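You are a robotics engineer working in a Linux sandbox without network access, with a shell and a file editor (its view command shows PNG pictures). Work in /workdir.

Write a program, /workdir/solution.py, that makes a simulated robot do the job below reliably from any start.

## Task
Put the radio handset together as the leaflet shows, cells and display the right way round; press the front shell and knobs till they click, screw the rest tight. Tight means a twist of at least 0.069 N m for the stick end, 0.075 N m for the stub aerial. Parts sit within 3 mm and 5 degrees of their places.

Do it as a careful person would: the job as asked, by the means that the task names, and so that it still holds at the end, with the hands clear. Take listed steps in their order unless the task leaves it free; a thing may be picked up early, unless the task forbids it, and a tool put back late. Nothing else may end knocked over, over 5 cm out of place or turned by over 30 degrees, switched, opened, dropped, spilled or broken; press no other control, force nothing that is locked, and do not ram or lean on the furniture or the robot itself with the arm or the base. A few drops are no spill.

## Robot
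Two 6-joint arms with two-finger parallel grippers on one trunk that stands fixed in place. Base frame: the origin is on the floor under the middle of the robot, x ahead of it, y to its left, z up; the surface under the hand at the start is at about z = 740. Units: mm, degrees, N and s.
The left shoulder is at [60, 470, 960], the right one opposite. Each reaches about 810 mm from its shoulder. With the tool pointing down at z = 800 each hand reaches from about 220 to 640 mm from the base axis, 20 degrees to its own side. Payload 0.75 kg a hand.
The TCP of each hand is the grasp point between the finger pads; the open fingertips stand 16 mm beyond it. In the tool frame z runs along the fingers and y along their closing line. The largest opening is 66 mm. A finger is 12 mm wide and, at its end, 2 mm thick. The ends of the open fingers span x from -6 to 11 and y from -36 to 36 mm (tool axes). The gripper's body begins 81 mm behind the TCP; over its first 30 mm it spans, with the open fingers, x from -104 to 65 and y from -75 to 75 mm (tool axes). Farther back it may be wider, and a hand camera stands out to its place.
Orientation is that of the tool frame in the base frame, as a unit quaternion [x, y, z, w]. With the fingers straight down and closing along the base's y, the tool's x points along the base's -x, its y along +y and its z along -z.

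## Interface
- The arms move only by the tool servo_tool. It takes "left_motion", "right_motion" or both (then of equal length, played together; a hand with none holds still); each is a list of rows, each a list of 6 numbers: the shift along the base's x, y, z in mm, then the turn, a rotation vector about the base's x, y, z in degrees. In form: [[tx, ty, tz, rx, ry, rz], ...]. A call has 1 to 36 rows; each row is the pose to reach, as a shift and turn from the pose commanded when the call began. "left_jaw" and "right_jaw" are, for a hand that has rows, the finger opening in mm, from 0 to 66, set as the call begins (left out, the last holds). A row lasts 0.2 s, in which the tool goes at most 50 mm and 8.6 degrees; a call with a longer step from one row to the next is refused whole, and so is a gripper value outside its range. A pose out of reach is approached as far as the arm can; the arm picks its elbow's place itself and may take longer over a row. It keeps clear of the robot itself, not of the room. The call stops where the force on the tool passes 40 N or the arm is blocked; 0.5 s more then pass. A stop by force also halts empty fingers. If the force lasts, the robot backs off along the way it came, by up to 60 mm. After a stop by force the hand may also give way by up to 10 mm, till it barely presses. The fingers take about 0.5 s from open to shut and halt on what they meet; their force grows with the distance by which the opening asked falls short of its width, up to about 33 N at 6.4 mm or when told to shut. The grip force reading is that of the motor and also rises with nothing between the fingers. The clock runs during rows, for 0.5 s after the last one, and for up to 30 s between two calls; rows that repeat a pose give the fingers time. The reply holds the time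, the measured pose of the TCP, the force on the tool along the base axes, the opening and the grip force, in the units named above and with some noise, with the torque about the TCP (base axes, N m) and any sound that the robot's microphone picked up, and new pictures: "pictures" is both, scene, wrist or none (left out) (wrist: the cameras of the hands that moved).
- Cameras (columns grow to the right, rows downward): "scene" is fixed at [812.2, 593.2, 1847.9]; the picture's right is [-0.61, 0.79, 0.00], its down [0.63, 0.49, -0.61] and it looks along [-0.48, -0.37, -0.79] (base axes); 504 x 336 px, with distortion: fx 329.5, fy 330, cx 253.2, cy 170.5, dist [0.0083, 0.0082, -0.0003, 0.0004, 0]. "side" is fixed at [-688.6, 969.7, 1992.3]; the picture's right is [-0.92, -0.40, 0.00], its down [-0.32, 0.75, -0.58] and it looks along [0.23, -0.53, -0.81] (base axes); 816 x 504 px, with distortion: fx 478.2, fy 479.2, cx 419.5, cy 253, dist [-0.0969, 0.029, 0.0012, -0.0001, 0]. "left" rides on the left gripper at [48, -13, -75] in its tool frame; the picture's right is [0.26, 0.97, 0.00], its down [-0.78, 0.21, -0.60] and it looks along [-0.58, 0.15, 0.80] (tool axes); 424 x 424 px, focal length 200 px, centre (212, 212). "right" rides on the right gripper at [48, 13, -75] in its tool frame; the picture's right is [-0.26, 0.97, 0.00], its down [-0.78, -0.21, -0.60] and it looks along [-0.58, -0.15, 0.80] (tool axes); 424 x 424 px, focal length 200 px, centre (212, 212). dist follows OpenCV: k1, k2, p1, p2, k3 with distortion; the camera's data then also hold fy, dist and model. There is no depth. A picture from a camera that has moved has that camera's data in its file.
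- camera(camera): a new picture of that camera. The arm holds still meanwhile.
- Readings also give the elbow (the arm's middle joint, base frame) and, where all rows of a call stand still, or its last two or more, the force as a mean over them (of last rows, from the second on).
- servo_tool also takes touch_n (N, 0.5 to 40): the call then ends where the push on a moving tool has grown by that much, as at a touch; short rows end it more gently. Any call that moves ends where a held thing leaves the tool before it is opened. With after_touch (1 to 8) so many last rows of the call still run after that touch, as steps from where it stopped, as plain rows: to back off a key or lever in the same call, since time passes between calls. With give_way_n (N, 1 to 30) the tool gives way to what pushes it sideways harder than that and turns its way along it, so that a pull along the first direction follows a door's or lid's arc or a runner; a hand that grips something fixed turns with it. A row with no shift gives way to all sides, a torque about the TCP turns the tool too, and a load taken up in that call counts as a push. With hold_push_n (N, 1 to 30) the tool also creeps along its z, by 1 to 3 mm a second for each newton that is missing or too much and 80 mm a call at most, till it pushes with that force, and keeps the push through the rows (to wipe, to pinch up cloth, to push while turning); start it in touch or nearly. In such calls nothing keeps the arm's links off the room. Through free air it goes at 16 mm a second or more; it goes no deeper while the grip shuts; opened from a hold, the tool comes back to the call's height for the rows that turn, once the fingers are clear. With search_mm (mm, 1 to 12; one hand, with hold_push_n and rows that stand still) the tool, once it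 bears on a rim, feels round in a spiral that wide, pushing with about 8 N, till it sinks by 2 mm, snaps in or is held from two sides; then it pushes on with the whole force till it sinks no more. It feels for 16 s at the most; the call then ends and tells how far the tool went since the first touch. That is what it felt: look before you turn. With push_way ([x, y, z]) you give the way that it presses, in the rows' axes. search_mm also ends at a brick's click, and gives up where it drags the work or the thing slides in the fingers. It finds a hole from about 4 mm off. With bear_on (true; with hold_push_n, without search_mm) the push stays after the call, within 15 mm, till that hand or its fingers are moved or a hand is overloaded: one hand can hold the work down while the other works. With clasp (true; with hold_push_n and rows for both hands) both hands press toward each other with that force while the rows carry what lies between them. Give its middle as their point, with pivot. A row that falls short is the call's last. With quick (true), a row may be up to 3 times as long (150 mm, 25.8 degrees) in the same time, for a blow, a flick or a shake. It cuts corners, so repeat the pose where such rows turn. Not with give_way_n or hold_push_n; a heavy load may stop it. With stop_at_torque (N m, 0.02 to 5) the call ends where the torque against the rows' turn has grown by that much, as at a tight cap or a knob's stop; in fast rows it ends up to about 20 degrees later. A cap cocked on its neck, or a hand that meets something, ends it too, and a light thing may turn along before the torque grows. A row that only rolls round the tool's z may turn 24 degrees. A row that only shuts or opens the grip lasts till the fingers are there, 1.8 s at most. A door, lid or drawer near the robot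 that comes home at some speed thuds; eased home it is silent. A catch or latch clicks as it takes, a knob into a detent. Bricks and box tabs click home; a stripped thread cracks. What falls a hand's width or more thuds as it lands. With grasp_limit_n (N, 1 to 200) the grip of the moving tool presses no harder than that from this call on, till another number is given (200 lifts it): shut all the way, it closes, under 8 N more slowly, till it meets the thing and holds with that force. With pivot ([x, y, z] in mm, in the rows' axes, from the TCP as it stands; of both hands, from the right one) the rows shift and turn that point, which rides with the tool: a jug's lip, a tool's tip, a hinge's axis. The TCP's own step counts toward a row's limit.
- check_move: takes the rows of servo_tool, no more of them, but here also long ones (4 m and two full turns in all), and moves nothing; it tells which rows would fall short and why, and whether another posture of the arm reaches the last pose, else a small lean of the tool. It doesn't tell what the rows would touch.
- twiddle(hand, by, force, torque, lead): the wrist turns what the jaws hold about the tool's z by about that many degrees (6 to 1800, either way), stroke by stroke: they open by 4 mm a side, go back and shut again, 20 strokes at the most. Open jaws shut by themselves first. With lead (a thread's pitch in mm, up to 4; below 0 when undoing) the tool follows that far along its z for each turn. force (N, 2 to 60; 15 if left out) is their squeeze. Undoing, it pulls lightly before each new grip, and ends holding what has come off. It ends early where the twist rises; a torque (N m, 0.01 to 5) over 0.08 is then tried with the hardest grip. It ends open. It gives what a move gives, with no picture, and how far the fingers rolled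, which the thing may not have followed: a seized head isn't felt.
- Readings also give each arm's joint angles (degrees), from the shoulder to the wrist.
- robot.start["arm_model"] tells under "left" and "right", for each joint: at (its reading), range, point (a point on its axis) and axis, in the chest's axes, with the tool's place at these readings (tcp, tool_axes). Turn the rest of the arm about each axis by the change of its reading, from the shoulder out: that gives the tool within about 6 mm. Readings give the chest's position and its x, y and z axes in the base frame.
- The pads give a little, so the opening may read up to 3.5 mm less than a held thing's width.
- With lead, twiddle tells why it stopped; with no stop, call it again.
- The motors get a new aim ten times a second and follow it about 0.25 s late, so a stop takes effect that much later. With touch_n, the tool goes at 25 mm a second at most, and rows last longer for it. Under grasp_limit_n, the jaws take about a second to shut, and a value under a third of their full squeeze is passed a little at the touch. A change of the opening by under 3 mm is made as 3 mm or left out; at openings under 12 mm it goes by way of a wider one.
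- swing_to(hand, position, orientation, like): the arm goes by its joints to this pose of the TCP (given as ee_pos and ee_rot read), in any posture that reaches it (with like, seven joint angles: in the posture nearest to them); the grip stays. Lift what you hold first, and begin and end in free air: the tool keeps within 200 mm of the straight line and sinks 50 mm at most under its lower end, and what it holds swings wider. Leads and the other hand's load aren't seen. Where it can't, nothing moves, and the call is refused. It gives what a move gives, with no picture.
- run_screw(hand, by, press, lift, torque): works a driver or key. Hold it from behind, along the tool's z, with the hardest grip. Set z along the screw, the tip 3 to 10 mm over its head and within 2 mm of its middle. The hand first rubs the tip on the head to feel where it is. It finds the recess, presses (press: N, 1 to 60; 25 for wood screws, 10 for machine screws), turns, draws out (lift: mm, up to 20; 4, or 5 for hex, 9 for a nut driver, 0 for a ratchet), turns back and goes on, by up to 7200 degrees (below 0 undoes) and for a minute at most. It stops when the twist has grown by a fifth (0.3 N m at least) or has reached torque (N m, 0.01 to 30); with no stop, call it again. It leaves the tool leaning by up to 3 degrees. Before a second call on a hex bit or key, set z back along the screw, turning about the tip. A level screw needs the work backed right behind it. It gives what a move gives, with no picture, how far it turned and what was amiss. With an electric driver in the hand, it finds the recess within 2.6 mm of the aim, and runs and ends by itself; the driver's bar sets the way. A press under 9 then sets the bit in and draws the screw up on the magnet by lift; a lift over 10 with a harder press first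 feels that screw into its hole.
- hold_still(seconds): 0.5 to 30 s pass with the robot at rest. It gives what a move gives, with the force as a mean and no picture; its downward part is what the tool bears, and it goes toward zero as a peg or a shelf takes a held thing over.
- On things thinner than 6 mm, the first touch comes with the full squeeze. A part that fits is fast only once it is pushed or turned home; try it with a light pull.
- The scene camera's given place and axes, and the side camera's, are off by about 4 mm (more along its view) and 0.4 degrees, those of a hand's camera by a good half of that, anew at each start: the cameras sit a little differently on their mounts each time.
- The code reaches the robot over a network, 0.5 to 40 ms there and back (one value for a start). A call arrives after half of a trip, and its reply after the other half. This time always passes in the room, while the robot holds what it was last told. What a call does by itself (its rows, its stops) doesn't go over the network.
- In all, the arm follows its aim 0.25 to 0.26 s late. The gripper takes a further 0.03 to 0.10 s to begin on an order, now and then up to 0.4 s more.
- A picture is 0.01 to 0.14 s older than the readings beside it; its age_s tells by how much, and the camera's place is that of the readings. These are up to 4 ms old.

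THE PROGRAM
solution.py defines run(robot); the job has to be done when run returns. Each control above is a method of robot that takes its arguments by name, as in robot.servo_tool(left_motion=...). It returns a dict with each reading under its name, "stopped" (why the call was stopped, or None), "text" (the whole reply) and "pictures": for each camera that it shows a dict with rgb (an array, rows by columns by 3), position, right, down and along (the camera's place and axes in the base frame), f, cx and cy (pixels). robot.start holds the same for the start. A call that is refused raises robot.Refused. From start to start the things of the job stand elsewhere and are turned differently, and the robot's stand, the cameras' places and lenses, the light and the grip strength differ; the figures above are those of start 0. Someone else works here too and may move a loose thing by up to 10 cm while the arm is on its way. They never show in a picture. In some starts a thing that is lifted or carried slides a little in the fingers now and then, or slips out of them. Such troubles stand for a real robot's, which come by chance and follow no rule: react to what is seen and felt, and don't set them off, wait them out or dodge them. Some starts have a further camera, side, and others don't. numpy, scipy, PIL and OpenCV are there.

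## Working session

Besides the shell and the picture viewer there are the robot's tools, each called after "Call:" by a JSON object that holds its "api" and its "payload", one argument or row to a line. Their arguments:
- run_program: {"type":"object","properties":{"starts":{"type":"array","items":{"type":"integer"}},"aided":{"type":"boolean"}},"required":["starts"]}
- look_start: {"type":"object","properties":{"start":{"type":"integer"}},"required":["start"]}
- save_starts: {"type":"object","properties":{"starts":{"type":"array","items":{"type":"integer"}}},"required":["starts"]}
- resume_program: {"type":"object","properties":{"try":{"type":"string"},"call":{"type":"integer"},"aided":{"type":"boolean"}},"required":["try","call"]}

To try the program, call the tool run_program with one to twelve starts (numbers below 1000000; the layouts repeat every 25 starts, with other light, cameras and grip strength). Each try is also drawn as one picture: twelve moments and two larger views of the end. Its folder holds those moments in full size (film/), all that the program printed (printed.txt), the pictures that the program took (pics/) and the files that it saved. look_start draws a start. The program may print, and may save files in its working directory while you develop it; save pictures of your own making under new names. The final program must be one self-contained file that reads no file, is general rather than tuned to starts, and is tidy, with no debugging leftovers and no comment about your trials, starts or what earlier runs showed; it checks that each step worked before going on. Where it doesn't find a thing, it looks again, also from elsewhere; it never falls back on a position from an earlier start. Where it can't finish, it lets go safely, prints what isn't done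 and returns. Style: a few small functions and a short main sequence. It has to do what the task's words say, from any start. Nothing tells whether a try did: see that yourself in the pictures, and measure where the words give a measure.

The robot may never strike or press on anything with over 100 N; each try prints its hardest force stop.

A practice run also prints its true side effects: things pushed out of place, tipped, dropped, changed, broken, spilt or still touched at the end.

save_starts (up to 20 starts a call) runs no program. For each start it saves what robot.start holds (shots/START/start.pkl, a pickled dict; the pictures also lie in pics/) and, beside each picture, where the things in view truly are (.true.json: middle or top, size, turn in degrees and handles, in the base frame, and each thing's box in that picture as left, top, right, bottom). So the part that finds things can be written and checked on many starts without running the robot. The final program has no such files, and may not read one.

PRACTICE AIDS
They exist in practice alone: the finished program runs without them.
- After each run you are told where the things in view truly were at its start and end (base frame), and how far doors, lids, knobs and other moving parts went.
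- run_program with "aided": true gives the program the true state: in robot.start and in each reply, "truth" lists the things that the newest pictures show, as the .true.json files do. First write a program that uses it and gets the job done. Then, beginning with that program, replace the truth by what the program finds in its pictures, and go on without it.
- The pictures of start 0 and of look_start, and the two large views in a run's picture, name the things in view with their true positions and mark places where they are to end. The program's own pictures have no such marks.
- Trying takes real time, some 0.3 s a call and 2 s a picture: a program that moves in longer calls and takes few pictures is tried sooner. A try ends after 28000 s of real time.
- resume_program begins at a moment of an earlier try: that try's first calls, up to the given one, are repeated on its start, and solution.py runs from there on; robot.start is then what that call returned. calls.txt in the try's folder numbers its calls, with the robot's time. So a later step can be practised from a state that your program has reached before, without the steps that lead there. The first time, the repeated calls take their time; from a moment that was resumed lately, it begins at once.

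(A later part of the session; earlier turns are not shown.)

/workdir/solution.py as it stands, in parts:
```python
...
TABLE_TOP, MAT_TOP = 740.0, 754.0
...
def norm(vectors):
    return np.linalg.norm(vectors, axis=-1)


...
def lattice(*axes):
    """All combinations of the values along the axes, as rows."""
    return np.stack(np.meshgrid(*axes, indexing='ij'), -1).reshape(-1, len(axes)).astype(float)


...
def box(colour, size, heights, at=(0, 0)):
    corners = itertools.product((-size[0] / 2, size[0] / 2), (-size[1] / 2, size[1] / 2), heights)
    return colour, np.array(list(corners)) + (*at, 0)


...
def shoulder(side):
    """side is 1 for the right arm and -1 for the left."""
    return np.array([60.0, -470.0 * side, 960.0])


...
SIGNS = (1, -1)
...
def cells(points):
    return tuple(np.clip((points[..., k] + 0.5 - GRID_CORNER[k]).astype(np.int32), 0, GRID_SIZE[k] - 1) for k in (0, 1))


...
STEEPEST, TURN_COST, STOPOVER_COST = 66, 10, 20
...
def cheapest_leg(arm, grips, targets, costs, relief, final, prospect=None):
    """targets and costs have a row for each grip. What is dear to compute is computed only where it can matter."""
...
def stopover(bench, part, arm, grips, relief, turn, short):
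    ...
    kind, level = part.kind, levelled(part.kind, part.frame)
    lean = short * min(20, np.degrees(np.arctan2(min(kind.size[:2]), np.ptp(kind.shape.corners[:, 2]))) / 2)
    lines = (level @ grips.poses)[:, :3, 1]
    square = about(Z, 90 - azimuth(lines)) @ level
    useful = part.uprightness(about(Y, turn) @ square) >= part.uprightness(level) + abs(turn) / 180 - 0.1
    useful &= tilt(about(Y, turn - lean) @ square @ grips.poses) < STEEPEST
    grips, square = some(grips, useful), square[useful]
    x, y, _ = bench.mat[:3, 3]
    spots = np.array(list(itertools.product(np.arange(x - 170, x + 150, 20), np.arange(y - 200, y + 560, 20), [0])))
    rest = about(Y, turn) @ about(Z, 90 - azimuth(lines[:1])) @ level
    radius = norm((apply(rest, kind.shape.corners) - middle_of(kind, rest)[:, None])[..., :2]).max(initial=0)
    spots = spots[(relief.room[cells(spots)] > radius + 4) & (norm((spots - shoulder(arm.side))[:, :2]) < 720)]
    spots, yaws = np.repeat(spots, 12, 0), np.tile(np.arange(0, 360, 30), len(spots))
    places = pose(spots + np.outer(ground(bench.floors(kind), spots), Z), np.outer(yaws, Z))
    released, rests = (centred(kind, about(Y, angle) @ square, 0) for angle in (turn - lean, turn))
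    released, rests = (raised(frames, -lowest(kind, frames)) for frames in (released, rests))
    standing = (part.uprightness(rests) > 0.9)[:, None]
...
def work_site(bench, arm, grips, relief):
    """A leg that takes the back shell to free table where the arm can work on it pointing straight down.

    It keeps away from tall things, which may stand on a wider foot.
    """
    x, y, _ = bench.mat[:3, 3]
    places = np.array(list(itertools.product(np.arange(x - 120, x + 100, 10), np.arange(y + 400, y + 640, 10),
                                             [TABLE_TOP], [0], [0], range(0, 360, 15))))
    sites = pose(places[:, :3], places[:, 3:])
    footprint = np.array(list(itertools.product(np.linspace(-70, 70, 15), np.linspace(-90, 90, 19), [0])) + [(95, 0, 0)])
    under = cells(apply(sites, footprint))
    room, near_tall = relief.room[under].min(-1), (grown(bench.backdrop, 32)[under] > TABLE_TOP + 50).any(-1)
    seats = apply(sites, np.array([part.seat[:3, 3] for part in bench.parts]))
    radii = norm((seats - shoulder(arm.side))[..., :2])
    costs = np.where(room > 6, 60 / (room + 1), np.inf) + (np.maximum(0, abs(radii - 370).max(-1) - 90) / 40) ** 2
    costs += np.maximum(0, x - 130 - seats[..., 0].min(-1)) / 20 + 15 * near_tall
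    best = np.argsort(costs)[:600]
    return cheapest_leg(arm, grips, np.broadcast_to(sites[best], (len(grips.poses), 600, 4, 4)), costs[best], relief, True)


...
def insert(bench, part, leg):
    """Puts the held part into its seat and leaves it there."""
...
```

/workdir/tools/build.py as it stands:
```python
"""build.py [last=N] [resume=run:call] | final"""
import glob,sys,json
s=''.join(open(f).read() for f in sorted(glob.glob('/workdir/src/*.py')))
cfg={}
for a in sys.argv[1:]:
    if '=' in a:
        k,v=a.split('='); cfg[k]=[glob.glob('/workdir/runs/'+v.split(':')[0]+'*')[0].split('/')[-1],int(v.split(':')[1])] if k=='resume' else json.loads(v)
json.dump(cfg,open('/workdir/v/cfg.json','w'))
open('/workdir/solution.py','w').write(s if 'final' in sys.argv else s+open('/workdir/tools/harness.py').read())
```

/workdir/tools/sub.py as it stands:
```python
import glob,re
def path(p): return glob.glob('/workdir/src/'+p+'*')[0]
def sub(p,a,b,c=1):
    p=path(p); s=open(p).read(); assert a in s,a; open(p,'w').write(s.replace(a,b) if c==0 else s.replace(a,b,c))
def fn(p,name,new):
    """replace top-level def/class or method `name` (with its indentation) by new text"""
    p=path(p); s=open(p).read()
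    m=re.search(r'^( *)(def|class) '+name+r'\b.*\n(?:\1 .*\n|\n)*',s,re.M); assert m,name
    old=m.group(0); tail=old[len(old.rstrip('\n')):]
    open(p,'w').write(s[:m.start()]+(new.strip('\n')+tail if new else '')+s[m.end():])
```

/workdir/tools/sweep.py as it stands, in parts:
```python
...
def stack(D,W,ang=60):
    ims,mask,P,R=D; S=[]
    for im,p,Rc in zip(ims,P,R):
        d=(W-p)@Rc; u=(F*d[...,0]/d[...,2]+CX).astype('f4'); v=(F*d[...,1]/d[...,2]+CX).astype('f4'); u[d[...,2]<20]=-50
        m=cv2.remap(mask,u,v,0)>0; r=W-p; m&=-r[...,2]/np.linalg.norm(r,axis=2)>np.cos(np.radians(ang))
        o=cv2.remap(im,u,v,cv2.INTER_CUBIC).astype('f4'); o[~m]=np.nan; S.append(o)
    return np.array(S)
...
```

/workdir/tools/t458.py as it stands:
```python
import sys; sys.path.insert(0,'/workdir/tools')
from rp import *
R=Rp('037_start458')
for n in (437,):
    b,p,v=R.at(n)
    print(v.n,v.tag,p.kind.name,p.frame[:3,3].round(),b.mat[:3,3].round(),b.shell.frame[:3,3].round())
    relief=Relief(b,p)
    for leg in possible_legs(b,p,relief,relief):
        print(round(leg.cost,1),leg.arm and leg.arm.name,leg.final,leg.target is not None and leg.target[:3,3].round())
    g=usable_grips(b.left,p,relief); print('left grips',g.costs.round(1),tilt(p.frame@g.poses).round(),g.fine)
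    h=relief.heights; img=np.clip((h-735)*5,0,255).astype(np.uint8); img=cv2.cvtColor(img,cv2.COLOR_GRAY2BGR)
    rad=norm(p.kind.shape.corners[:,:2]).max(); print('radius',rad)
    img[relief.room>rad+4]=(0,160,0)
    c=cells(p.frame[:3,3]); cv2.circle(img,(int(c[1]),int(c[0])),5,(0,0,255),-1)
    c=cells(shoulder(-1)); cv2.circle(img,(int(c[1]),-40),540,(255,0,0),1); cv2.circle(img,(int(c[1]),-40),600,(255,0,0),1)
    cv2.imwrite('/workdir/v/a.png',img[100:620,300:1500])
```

```bash
cd /workdir; cat src/c_vision.py src/d_calibration.py src/f_finding.py; python tools/lint.py
```

```text
# ---------------------------------------------------------------- pictures

FOCAL, CENTRE, FINGER_ROW = 200.4, 211.5, 135
HAND_SHADE = 0.8
MAT_COLOUR = np.array([124, 148, 124])


def tones(rgb):
    """Brightness and two colour differences, on a logarithmic scale."""
    logs = np.log(np.asarray(rgb, np.float32) + 20)
    return logs @ np.array([[1 / 3, 1, 0], [1 / 3, -1, 1], [1 / 3, 0, -1]], np.float32)


def likeness(colours, tone, shade=0):
    """How well each tone fits its colour, from 0 to 1, where shade may have taken so much of its brightness."""
    distances = []
    for ranges in (COLOUR_RANGES[colours, 0], COLOUR_RANGES[colours, 1]):
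        low, high = ranges[..., 0] - np.float32((shade, shade / 20, shade / 20)), ranges[..., 1]
        beyond = np.maximum(0, np.maximum(low - tone, tone - high)) * np.float32((5, 20, 20))
        distances.append(dot(beyond, beyond))
    return np.exp(-0.5 * np.minimum(*distances))


class View:
    """A hand-camera picture with the arm's state at the time."""

    def __init__(self, arm, rgb, shade=0):
        self.arm, self.joints, self.opening, self.rgb, self.shade = arm, arm.joints, arm.opening, rgb, shade
        self.develop()

    def develop(self):
        self.tones = tones(cv2.GaussianBlur(self.rgb.astype(np.float32), (0, 0), 0.7) * self.arm.white_balance)
        self.locate()

    def locate(self):
        self.tool = self.arm.true_pose(self.joints)
        self.camera = self.tool @ self.arm.mount()

    def pixels(self, points):
        local = (points - self.camera[:3, 3]) @ self.camera[:3, :3]
        depth = np.maximum(local[..., 2], 1e-3)
        return local[..., :2] / depth[..., None] * FOCAL + CENTRE, depth

    def sample(self, pixels):
        flat = np.resize(pixels.astype(np.float32), (pixels.size // 2048 + 1, 1024, 2))
        values = cv2.remap(self.tones, flat, None, cv2.INTER_LINEAR, borderMode=cv2.BORDER_REPLICATE)
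        return values.reshape(-1, 3)[:pixels.size // 2].reshape(pixels.shape[:-1] + (3,))

    def shows(self, points, others=(), margin=1.0):
        """Whether each point is in the picture, not behind a finger or one of the other (shape, pose)."""
        pixels, _ = self.pixels(points)
        seen = (abs(pixels - CENTRE) < CENTRE - 4).all(-1)
        fingers = [(FINGER, frame, margin, FINGER_ROW) for frame in finger_poses(self.tool, self.opening)]
        for shape, frame, grown, row in fingers + [(shape, frame, -0.25, 0) for shape, frame in others]:
            back, test = inv(frame), seen & (pixels[..., 1] > row)
            seen[test] = ~shape.hides(apply(back, self.camera[None, :3, 3]), apply(back, points[test]), grown)
        return seen


def outline(view, shape, frames, others):
    """The edge points that the view should show of the shape in each of the frames."""
    eyes = apply(inv(frames), view.camera[None, :3, 3])
    facing = dot(shape.normals, (eyes - shape.points)[:, :, None]) > 0
    border = facing[..., 0] != facing[..., 1]
    which, index = np.nonzero(border | facing[..., 0] & shape.sharp)
    if len(frames) <= 10:
        free = ~shape.hides(eyes[which, 0], shape.points[index])
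        which, index = which[free], index[free]
    world = [dot(frames[which, :3, :3], v[index, None]) for v in (shape.points, shape.tangents, shape.middles)]
    lever, tangent, middle = world
    origin = frames[which, :3, 3]
    seen = view.shows(origin + lever, others)
    return [v[seen] for v in (which, index, border[which, index], origin, lever, tangent, middle)]


def match(view, shape, frames, reach, others=()):
    """Compares the shape's edges with the picture's, up to reach pixels away.

    For each frame, gives the normal equations of the nudge that lays them on one another, and a score.
    """
    which, index, border, origin, lever, tangent, middle = outline(view, shape, frames, others)
    pixel, depth = view.pixels(origin + lever)
    along = view.pixels(origin + lever + tangent)[0] - pixel
    across = unit(along[:, ::-1] * (1, -1))
    across *= np.sign(dot(across, pixel - view.pixels(origin + middle)[0]) + 1e-9)[:, None]
    offsets = np.arange(-round(reach) - 3, round(reach) + 4)
    profile = view.sample(pixel[:, None] + across[:, None] * offsets[:, None])
    contrast = norm((profile[:, 2:] - profile[:, :-2]) * np.float32((1, 1.5, 1.2)))
    before, peak, after = contrast[:, 1:-3], contrast[:, 2:-2], contrast[:, 3:-1]
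    found = offsets[3:-3] + np.clip(0.5 * (after - before) / np.maximum(2 * peak - before - after, 1e-6), -1, 1)
    alike = likeness(shape.colours[index, None], profile, view.shade)
    inside, outside = np.maximum(alike[:, 1:-5], alike[:, :-6]), np.minimum(alike[:, 5:-1], alike[:, 6:])
    merit = (peak >= np.maximum(before, after)) * peak ** 2 / (peak ** 2 + 0.07 ** 2)
    apart = 0.8 * ~np.isin(shape.colours[index, None], (ANY, GREY))
    merit *= np.where(border[:, None], inside * (1 - apart * outside), np.maximum(inside, outside))
    merit *= np.exp(-2 * (found / reach) ** 2)
    best = np.arange(len(index)), merit.argmax(1)
    merit, found, length = merit[best], found[best], norm(along)
    normal = np.c_[across * FOCAL, -dot(across, pixel - CENTRE)] / depth[:, None] @ view.camera[:3, :3].T
    rows = np.c_[normal, np.radians(np.cross(lever, normal)), found]
    weighted = rows * np.sqrt(merit * np.minimum(length, 3) / 3)[:, None]
    ends = np.searchsorted(which, np.arange(len(frames) + 1))
    sums = np.array([weighted[a:b].T @ weighted[a:b] for a, b in zip(ends, ends[1:])])
    main = border & (shape.colours[index] == shape.solids[0][0])
    credit = np.where(main, merit, 0.5 * (merit - 0.3))
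    score = np.stack([np.bincount(which, length * v, len(frames)) for v in (credit, main)], -1)
    return sums[:, :6, :6], sums[:, :6, 6], score


def colour_match(view, shape, frames, others=()):
    """For each frame, how many of the shape's patches in sight have their colour, and how many are in sight.

    Upright faces count less, as they take on the colour of the ground.
    """
    points, normals, colours = shape.patches
    eyes = apply(inv(frames), view.camera[None, :3, 3])
    which, index = np.nonzero((dot(normals, unit(eyes - points)) > 0.25) & (colours != ANY))
    if len(frames) <= 10:
        free = ~shape.hides(eyes[which, 0], points[index], -0.05)
        which, index = which[free], index[free]
    world = dot(frames[which, :3, :3], points[index, None]) + frames[which, :3, 3]
    seen = view.shows(world, others)
    alike = likeness(colours[index], view.sample(view.pixels(world)[0]), view.shade)
    weight = seen * (0.6 + dot(frames[which, 2, :3], normals[index]).clip(0))
    return np.stack([np.bincount(which, weight * v, len(frames)) for v in (alike, 1)], -1)


def quality(views, shape, frames, others=(), reach=2):
    """How well the views show the shape in each frame, by its edges and its colours; about 0 to 1."""
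    edges = sum(match(view, shape, frames, reach, others)[2] for view in views)
    colours = sum(colour_match(view, shape, frames, others) for view in views)
    return np.sqrt(edges[:, 0].clip(0) / (edges[:, 1] + 20) * colours[:, 0] / (colours[:, 1] + 3))


def fit(views, shape, frames, slack, reaches, others=()):
    """Refines the frames in all views. slack is how far they may stray: six spreads, or an information matrix."""
    start, prior = frames, np.diag(np.power(slack, -2.0)) if np.ndim(slack) == 1 else slack
    for reach in reaches:
        information, pull, score = map(sum, zip(*(match(view, shape, frames, reach, others) for view in views)))
        trust = min(1, (2 / reach) ** 2)
        pull = pull * trust + dot(prior, step_between(frames, start)[:, None])
        frames = nudged(frames, np.linalg.solve(information * trust + prior, pull[..., None])[..., 0])
    return frames, score, information


def sharpness(view, shape, frame, frames, others=()):
    """For many frames near one, how much contrast the picture has along the shape's edges, from 0 to 1."""
    _, index, _, origin, lever, tangent, _ = outline(view, shape, frame[None], others)
    if len(index) == 0:
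        return np.zeros(len(frames))
    along = view.pixels(origin + lever + tangent)[0] - view.pixels(origin + lever)[0]
    evenly = np.searchsorted(np.cumsum(norm(along)), np.linspace(0, 0.999, 300) * norm(along).sum())
    across = unit(along[evenly, ::-1] * (1, -1))
    pixels = view.pixels(apply(frames, shape.points[index[evenly]]))[0]
    return np.tanh(norm(view.sample(pixels + across) - view.sample(pixels - across)) / 0.4).mean(-1)


# ---------------------------------------------------------------- calibration

def balance_white(arm, views):
    pixels = np.vstack([view.rgb[::4, ::4].reshape(-1, 3) for view in views if view.arm is arm]).astype(float)
    red, green, blue = pixels.T
    mat = np.median(pixels[(green > 1.04 * red) & (green > blue) & (green > 40)], 0)
    arm.white_balance = np.float32(MAT_COLOUR / mat)


def find_mat(views):
    """Where a rectangle of the mat's size covers the most green."""
    grid = np.dstack(np.meshgrid(np.arange(200, 850, 5), np.arange(-600, 600, 5), MAT_TOP, indexing='ij'))[..., :3]
    votes = np.zeros(grid.shape[:2], np.float32)
    for view in views:
        tone = view.sample(view.pixels(grid)[0])
        votes += view.shows(grid) * (likeness(GREEN_MAT, tone) - likeness(WOOD, tone))
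    covered = cv2.boxFilter(np.sign(votes.round()), -1, (128, 58), borderType=cv2.BORDER_CONSTANT)
    return pose(grid.reshape(-1, 3)[covered.argmax()])


def calibrate(arm, views, mat, reaches):
    """Fits the errors of the arm's joints, camera mount and base so that its views show the bench where it is."""
    spreads = np.r_[1, 0.5, 0.5, 3, 1.5, 3, 2, 2, 2, 0.2, 0.2, 0.2, 10, 10, 1.5, 0.35, 0.35, 0.01]
    wobble = np.diag([0.2] * 3 + [0.04] * 3) ** 2
    for reach in reaches:
        information, pull = np.diag(spreads ** -2.0), -arm.errors / spreads ** 2
        probes = arm.errors + np.eye(len(spreads)) * 0.01
        for view in views:
            cameras = arm.true_pose(view.joints, probes) @ arm.mount(probes)
            slopes = step_between(mat, view.camera @ inv(cameras) @ mat) / 0.01
            seen, wanted, _ = match(view, MAT if reach > 3 else MAT_WITH_SHELL, mat[None], reach)
            seen, wanted = (v[0] * min(1, (2 / reach) ** 2) for v in (seen, wanted))
            weight = slopes @ inv(np.eye(6) + seen @ wobble)
            information += weight @ seen @ slopes.T
            pull += weight @ wanted
        arm.errors = arm.errors + np.linalg.solve(information, pull)
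        for view in views:
            view.locate()


# ---------------------------------------------------------------- finding parts

FREE, SLIDING = np.array([5, 5, 5, 20, 20, 20]), np.array([5, 5, 0.3, 0.3, 0.3, 20])
QUARTER_TURNS = pose(turn=np.degrees(Rotation.create_group('O').as_rotvec()))
SEEN = 0.45


def ground(floors, points, inset=0):
    """The height under each point: the table's, or that of one of the floors, each given as (frame, size)."""
    heights = np.full(points.shape[:-1], TABLE_TOP)
    for frame, size in floors:
        heights[(abs((points - frame[:3, 3]) @ frame[:3, :2]) < size / 2 - inset).all(-1)] = frame[2, 3]
    return heights


def middle_of(kind, frames):
    return apply(frames, kind.middle[None])[..., 0, :]


def centred(kind, turns, point):
    """The frames turned as given, with the middle of the part's body at the point."""
    return shifted(turns, point - middle_of(kind, turns))


def lowest(kind, frames):
    return apply(frames, kind.shape.corners)[..., 2].min(-1)


def set_down(kind, frames, floors):
    return raised(frames, ground(floors, middle_of(kind, frames)) - lowest(kind, frames))


def alike_poses(kind, frame):
    return frame @ about(Z, np.arange(kind.repeats) * 360 / kind.repeats)


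def nearest_alike(kind, frame, other):
    """Of the frames that leave the part looking the same, the one most like the other."""
    poses = frame @ about(Z, np.arange(0, 360, 1 if kind.repeats == ROUND else 360 / kind.repeats))
    return poses[norm(step_between(poses, other)[:, 3:]).argmin()]


def levelled(kind, frame):
    """The nearest pose in which the part can rest on a level surface."""
    up = frame[2, :3]
    downs = alike_poses(kind, kind.rests[:, None])[..., 2, :3].reshape(-1, 3)
    if kind.repeats == ROUND:
        downs = np.c_[np.outer(norm(kind.rests[:, 2, :2]), unit(up[:2])), kind.rests[:, 2, 2]]
    face = frame[:3, :3] @ downs[np.argmax(downs @ up)]
    angle = np.degrees(np.arccos(np.clip(face[2], -1, 1)))
    return centred(kind, about(unit(np.cross(face, Z)), angle) @ frame, middle_of(kind, frame))


def resting_turns(kind):
    """Orientations that cover the ways in which a part may lie about."""
    step = 15 if kind.size[0] > 100 else 30
    return np.concatenate([about(Z, np.arange(0, 360 / (kind.repeats if abs(rest[2, 2]) > 0.9 else 1), step)) @ rest
                           for rest in kind.rests])


def lookalikes(kind, frame):
    """The other poses in which the part's body would fill much the same space."""
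    turns = QUARTER_TURNS[(abs(abs(QUARTER_TURNS[:, :3, :3]) @ kind.size - kind.size) < 2.5).all(1)]
    if kind.repeats > 2:
        turns = np.array([UPRIGHT, UPSIDE_DOWN] + ON_SIDE * bool(np.ptp(kind.size) < 5))
    turned = centred(kind, frame @ turns[np.trace(turns, axis1=1, axis2=2) < 3], middle_of(kind, frame))
    return np.concatenate([turned, frame @ pose(np.outer(SIGNS, Z) * kind.size[2] / 5)])


def nearest_views(kind, views, point, count):
    """The closest views that show all round the point."""
    probes = point + np.vstack([np.eye(3), -np.eye(3)]) * np.minimum(max(kind.size) / 2, (40, 40, 10))
    shares = np.array([view.shows(probes).mean() for view in views])
    order = np.argsort([view.pixels(point)[1] / (share ** 2 + 1e-6) for view, share in zip(views, shares)])
    return [views[i] for i in order[:count] if shares[i] >= 0.5]


def ground_gap(kind, frames, floors):
    corners = apply(frames, kind.shape.corners)
    return (corners[..., 2] - ground(floors, corners, 3)).min(-1)


def plausibility(kind, frames, floors, others):
    """Less than 1 for each frame in which the part would float, or lie in the ground or in other things."""
    gap, points = ground_gap(kind, frames, floors), apply(frames, kind.shape.patches[0][::3])
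    inside = np.zeros(points.shape[:-1], bool)
    for shape, frame in others:
        inside |= shape.distance(apply(inv(frame), points)) < -1
        inside |= shape.distance(apply(inv(frame), middle_of(kind, frames)))[:, None] < -2
    return np.interp(gap, (-10, -2.5, 6, 12), (0.3, 1, 1, 0.7)) * (1 - 2 * inside.mean(-1))


def refined(kind, views, frames, floors, others, reaches):
    """The frames fitted both freely and as resting on the ground, with their qualities."""
    free = fit(views, kind.shape, frames, FREE, reaches, others)[0]
    level = set_down(kind, np.array([levelled(kind, frame) for frame in (free if views[1:] else frames)]), floors)
    frames = np.stack([free, fit(views, kind.shape, level, SLIDING, (4, 3, 2, 2), others)[0]])
    qualities = np.array([quality(views, kind.shape, some, others) * plausibility(kind, some, floors, others)
                          for some in frames])
    chosen = np.argmax(qualities + [[0], [0.03 + 0.05 / len(views)]], 0), np.arange(len(free))
    return frames[chosen], qualities[chosen]


def best_pose(kind, views, frames, floors, others, reach):
    """The pose that the views show best, near one of the frames or a lookalike of it, with its quality."""
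    if len(frames) > 5:
        frames = fit(views, kind.body, frames, FREE, reach * np.array([1, 0.8, 0.6, 0.45]))[0]
        qualities = quality(views, kind.shape, frames, reach=3)
        if qualities.max() < 0.2:
            return frames[0], 0
        frames = frames[np.argsort(-qualities)[:5]]
    frames, qualities = refined(kind, views, frames, floors, others, (reach * 0.7, 4, 3, 2, 2))
    frame, good = frames[qualities.argmax()], qualities.max()
    if good > 0.3:
        frames, qualities = refined(kind, views, lookalikes(kind, frame), floors, others, (reach, 4, 3, 2))
        if qualities.max() > good + (0.045 if kind is KNOB else 0.12) / len(views):
            return frames[qualities.argmax()], qualities.max()
    return frame, good


def snapped(view, shape, frame, point, steps, others):
    """The frame slid over the table and turned about the point to where its edges lie best, in ever finer steps."""
    moves = lattice(range(-7, 8), range(-7, 8), 0, 0, 0, np.arange(-3, 4) * min(5, 90 / shape.radius))
    for step in steps:
        frames = nudged_about(point, frame, step * moves)
        frame = frames[sharpness(view, shape, frame, frames, others).argmax()]
    return frame


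class Votes:
    """How much each spot over a patch of the bench looks like each colour, over all views."""

    def __init__(self, views, low, high, heights=(7, 21, 35, 43, 50)):
        axes = np.arange(low[0], high[0], 4), np.arange(low[1], high[1], 4), TABLE_TOP + np.array(heights)
        self.spots = np.stack(np.meshgrid(*axes, indexing='ij'), -1)
        self.views, self.samples, self.counts = views, [], np.zeros(self.spots.shape[:-1])
        for view in views:
            seen = norm(self.spots - view.camera[:3, 3]) < 420
            seen[seen] = view.shows(self.spots[seen], margin=2)
            self.samples.append((seen, view.sample(view.pixels(self.spots[seen])[0])))
            self.counts += seen
        self.bare = self.share([GREEN_MAT, WOOD])
        covered = np.uint8(self.bare[..., :2].max(-1) < 0.25)
        _, regions, boxes, _ = cv2.connectedComponentsWithStats(covered)
        large = covered * (boxes[regions, 2:4].max(-1) > 28)
        self.cluttered = self.spots[grown(large, 2) > 0][:, 0, :2]

    def share(self, colours):
        total = np.zeros(self.counts.shape)
        for seen, tone in self.samples:
            total[seen] += np.max([likeness(colour, tone) for colour in colours], 0)
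        return total / (self.counts + 0.5)

    def peaks(self, bench, kind, taken, count):
        """The likeliest spots for a kind of part, away from the (shape, pose) already taken."""
        body = self.share([kind.colour]).max(-1, keepdims=True)
        share = self.share(set(kind.shape.colours) - {ANY}) * np.sqrt(body) * (1 - self.bare) ** 2
        width = np.sort(kind.size)[1] / 4
        share = cv2.GaussianBlur(share, (0, 0), width / 4) - 0.7 * cv2.GaussianBlur(share, (0, 0), width * 0.8)
        free = np.ones(share.shape, bool)
        for shape, frame in taken:
            near = norm(self.spots - frame[:3, 3]) < shape.radius + 10
            free[near] &= shape.distance(apply(inv(frame), self.spots[near])) > 5
        sunk = self.spots[..., 2] < ground(bench.floors(kind), self.spots)
        share *= (free & ~sunk & ~bench.clutter[cells(self.spots)]) * np.where((free | sunk).all(-1), 1, 0.3)[..., None]
        for _ in range(count):
            spot = self.spots.reshape(-1, 3)[share.argmax()]
            yield spot
            share[norm((self.spots - spot)[..., :2]) < max(kind.size) * 0.7] = -1


def nearby(taken, point, distance):
    return [(shape, frame) for shape, frame in taken if norm(frame[:3, 3] - point) < shape.radius + distance]


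def credibility(bench, votes, kind, frame):
    """Less than 1 where a part is unlikely to be: off the table, in clutter, or where a close look has failed."""
    point = middle_of(kind, frame)
    ahead = point[0] - bench.mat[0, 3]
    doubts = sum(norm(point - other) < 15 for other in bench.doubted)
    doubts += 3 * (ahead < TABLE_EDGE or bench.clutter[cells(point)])
    if kind.shape.radius < 100 and not bench.over_handset(point):
        doubts += ahead > -TABLE_EDGE or (norm(votes.cluttered - point[:2]) < 3).any()
    return 0.75 ** doubts


def find(bench, kind, count, votes, taken):
    """The poses of at most so many parts of a kind, the clearest first, with their qualities."""
    found, floors = [], bench.floors(kind)
    for spot in votes.peaks(bench, kind, taken, count + 10):
        views = nearest_views(kind, votes.views, spot, 6)
        if len(views) >= 2:
            frames = centred(kind, resting_turns(kind), spot)
            frames = set_down(kind, frames, floors) if len(kind.rests) == 1 else frames
            frame, good = best_pose(kind, views, frames, floors, nearby(taken, spot, 60), 6 + max(kind.size) / 6)
            good *= credibility(bench, votes, kind, frame) * (good > SEEN - 0.1)
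            twins = [item for item in found if norm(middle_of(kind, item[0]) - middle_of(kind, frame)) < 12]
            if good > max([0] + [other for _, other in twins]):
                found = [item for item in found if not any(item is twin for twin in twins)] + [(frame, good)]
        if sum(good > SEEN + 0.2 for _, good in found) >= count:
            break
    return sorted(found, key=lambda item: -item[1])[:count]


1852 lines; long: [248, 610, 612, 1199, 1227, 1235]
```

```bash
cd /workdir; python tools/build.py final; awk 'length>120{print FNR": "$0}' solution.py
```

```text
248:     return [box(colour, np.where(axis, wall, np.add(size, 2 * wall)), heights, at + sign * axis * np.add(size, wall) / 2)
610:         """A cost for each tool pose that grows toward a straight elbow and the joints' limits, and is infinite beyond."""
612:         margins = np.stack([100 - abs(waist), (69.5 - lift) * 2, lift + 45, elbow - 20, 140 - elbow, (125 - abs(twist)) / 2,
1199:     costs = (TURN_COST if turn else STOPOVER_COST + 6 * abs(short)) + np.maximum(0, 2 - (relief.room[cells(spots)] - radius) / 15)
1227:     footprint = np.array(list(itertools.product(np.linspace(-70, 70, 15), np.linspace(-90, 90, 19), [0])) + [(95, 0, 0)])
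1235:     return cheapest_leg(arm, grips, np.broadcast_to(sites[best], (len(grips.poses), 600, 4, 4)), costs[best], relief, True)
```

```bash
cd /workdir; python - <<'E'
import sys; sys.path.insert(0,'/workdir/tools')
from sub import *
sub('b',"""    return [box(colour, np.where(axis, wall, np.add(size, 2 * wall)), heights, at + sign * axis * np.add(size, wall) / 2)
            for axis in np.eye(2) for sign in SIGNS]""","""    size = np.array(size)
    return [box(colour, np.where(axis, wall, size + 2 * wall), heights, at + sign * axis * (size + wall) / 2)
            for axis in np.eye(2) for sign in SIGNS]""")
sub('e','''"""A cost for each tool pose that grows toward a straight elbow and the joints' limits, and is infinite beyond."""''','''"""A cost for each tool pose that grows toward a straight elbow and the joints' limits; infinite beyond."""''')
sub('e',"""        margins = np.stack([100 - abs(waist), (69.5 - lift) * 2, lift + 45, elbow - 20, 140 - elbow, (125 - abs(twist)) / 2,
                            wrist - 14, 123 - wrist, (168 - abs(roll)) / 2])""","""        margins = np.stack([100 - abs(waist), (69.5 - lift) * 2, lift + 45, elbow - 20, 140 - elbow,
                            (125 - abs(twist)) / 2, wrist - 14, 123 - wrist, (168 - abs(roll)) / 2])""")
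sub('h',"""    costs = (TURN_COST if turn else STOPOVER_COST + 6 * abs(short)) + np.maximum(0, 2 - (relief.room[cells(spots)] - radius) / 15)
    costs = costs + np.maximum(0, norm((spots - shoulder(bench.left.side))[:, :2]) - 540) / np.where(standing, 12, 50)
""","""    costs = np.maximum(0, norm((spots - shoulder(bench.left.side))[:, :2]) - 540) / np.where(standing, 12, 50)
    costs += TURN_COST if turn else STOPOVER_COST + 6 * abs(short)
    costs += np.maximum(0, 2 - (relief.room[cells(spots)] - radius) / 15)
""")
sub('h',"""    spots = np.array(list(itertools.product(np.arange(x - 170, x + 150, 20), np.arange(y - 200, y + 560, 20), [0])))""","""    spots = lattice(np.arange(x - 170, x + 150, 20), np.arange(y - 200, y + 560, 20), 0)""")
sub('h',"""    places = np.array(list(itertools.product(np.arange(x - 120, x + 100, 10), np.arange(y + 400, y + 640, 10),
                                             [TABLE_TOP], [0], [0], range(0, 360, 15))))
""","""    places = lattice(np.arange(x - 120, x + 100, 10), np.arange(y + 400, y + 640, 10), TABLE_TOP,
                     0, 0, range(0, 360, 15))
""")
sub('h',"""    footprint = np.array(list(itertools.product(np.linspace(-70, 70, 15), np.linspace(-90, 90, 19), [0])) + [(95, 0, 0)])""","""    footprint = np.vstack([lattice(range(-70, 71, 10), range(-90, 91, 10), 0), (95, 0, 0)])""")
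sub('h',"""    return cheapest_leg(arm, grips, np.broadcast_to(sites[best], (len(grips.poses), 600, 4, 4)), costs[best], relief, True)""","""    sites = np.broadcast_to(sites[best], (len(grips.poses), len(best), 4, 4))
    return cheapest_leg(arm, grips, sites, costs[best], relief, True)""")
E
python tools/build.py final; python tools/lint.py; python tools/t458.py | sed -n 5p; cp -r src v/src038; cp solution.py v/final038.py
```

```text
1855 lines; long: []
22.0 left False [584. 399. 740.]
```

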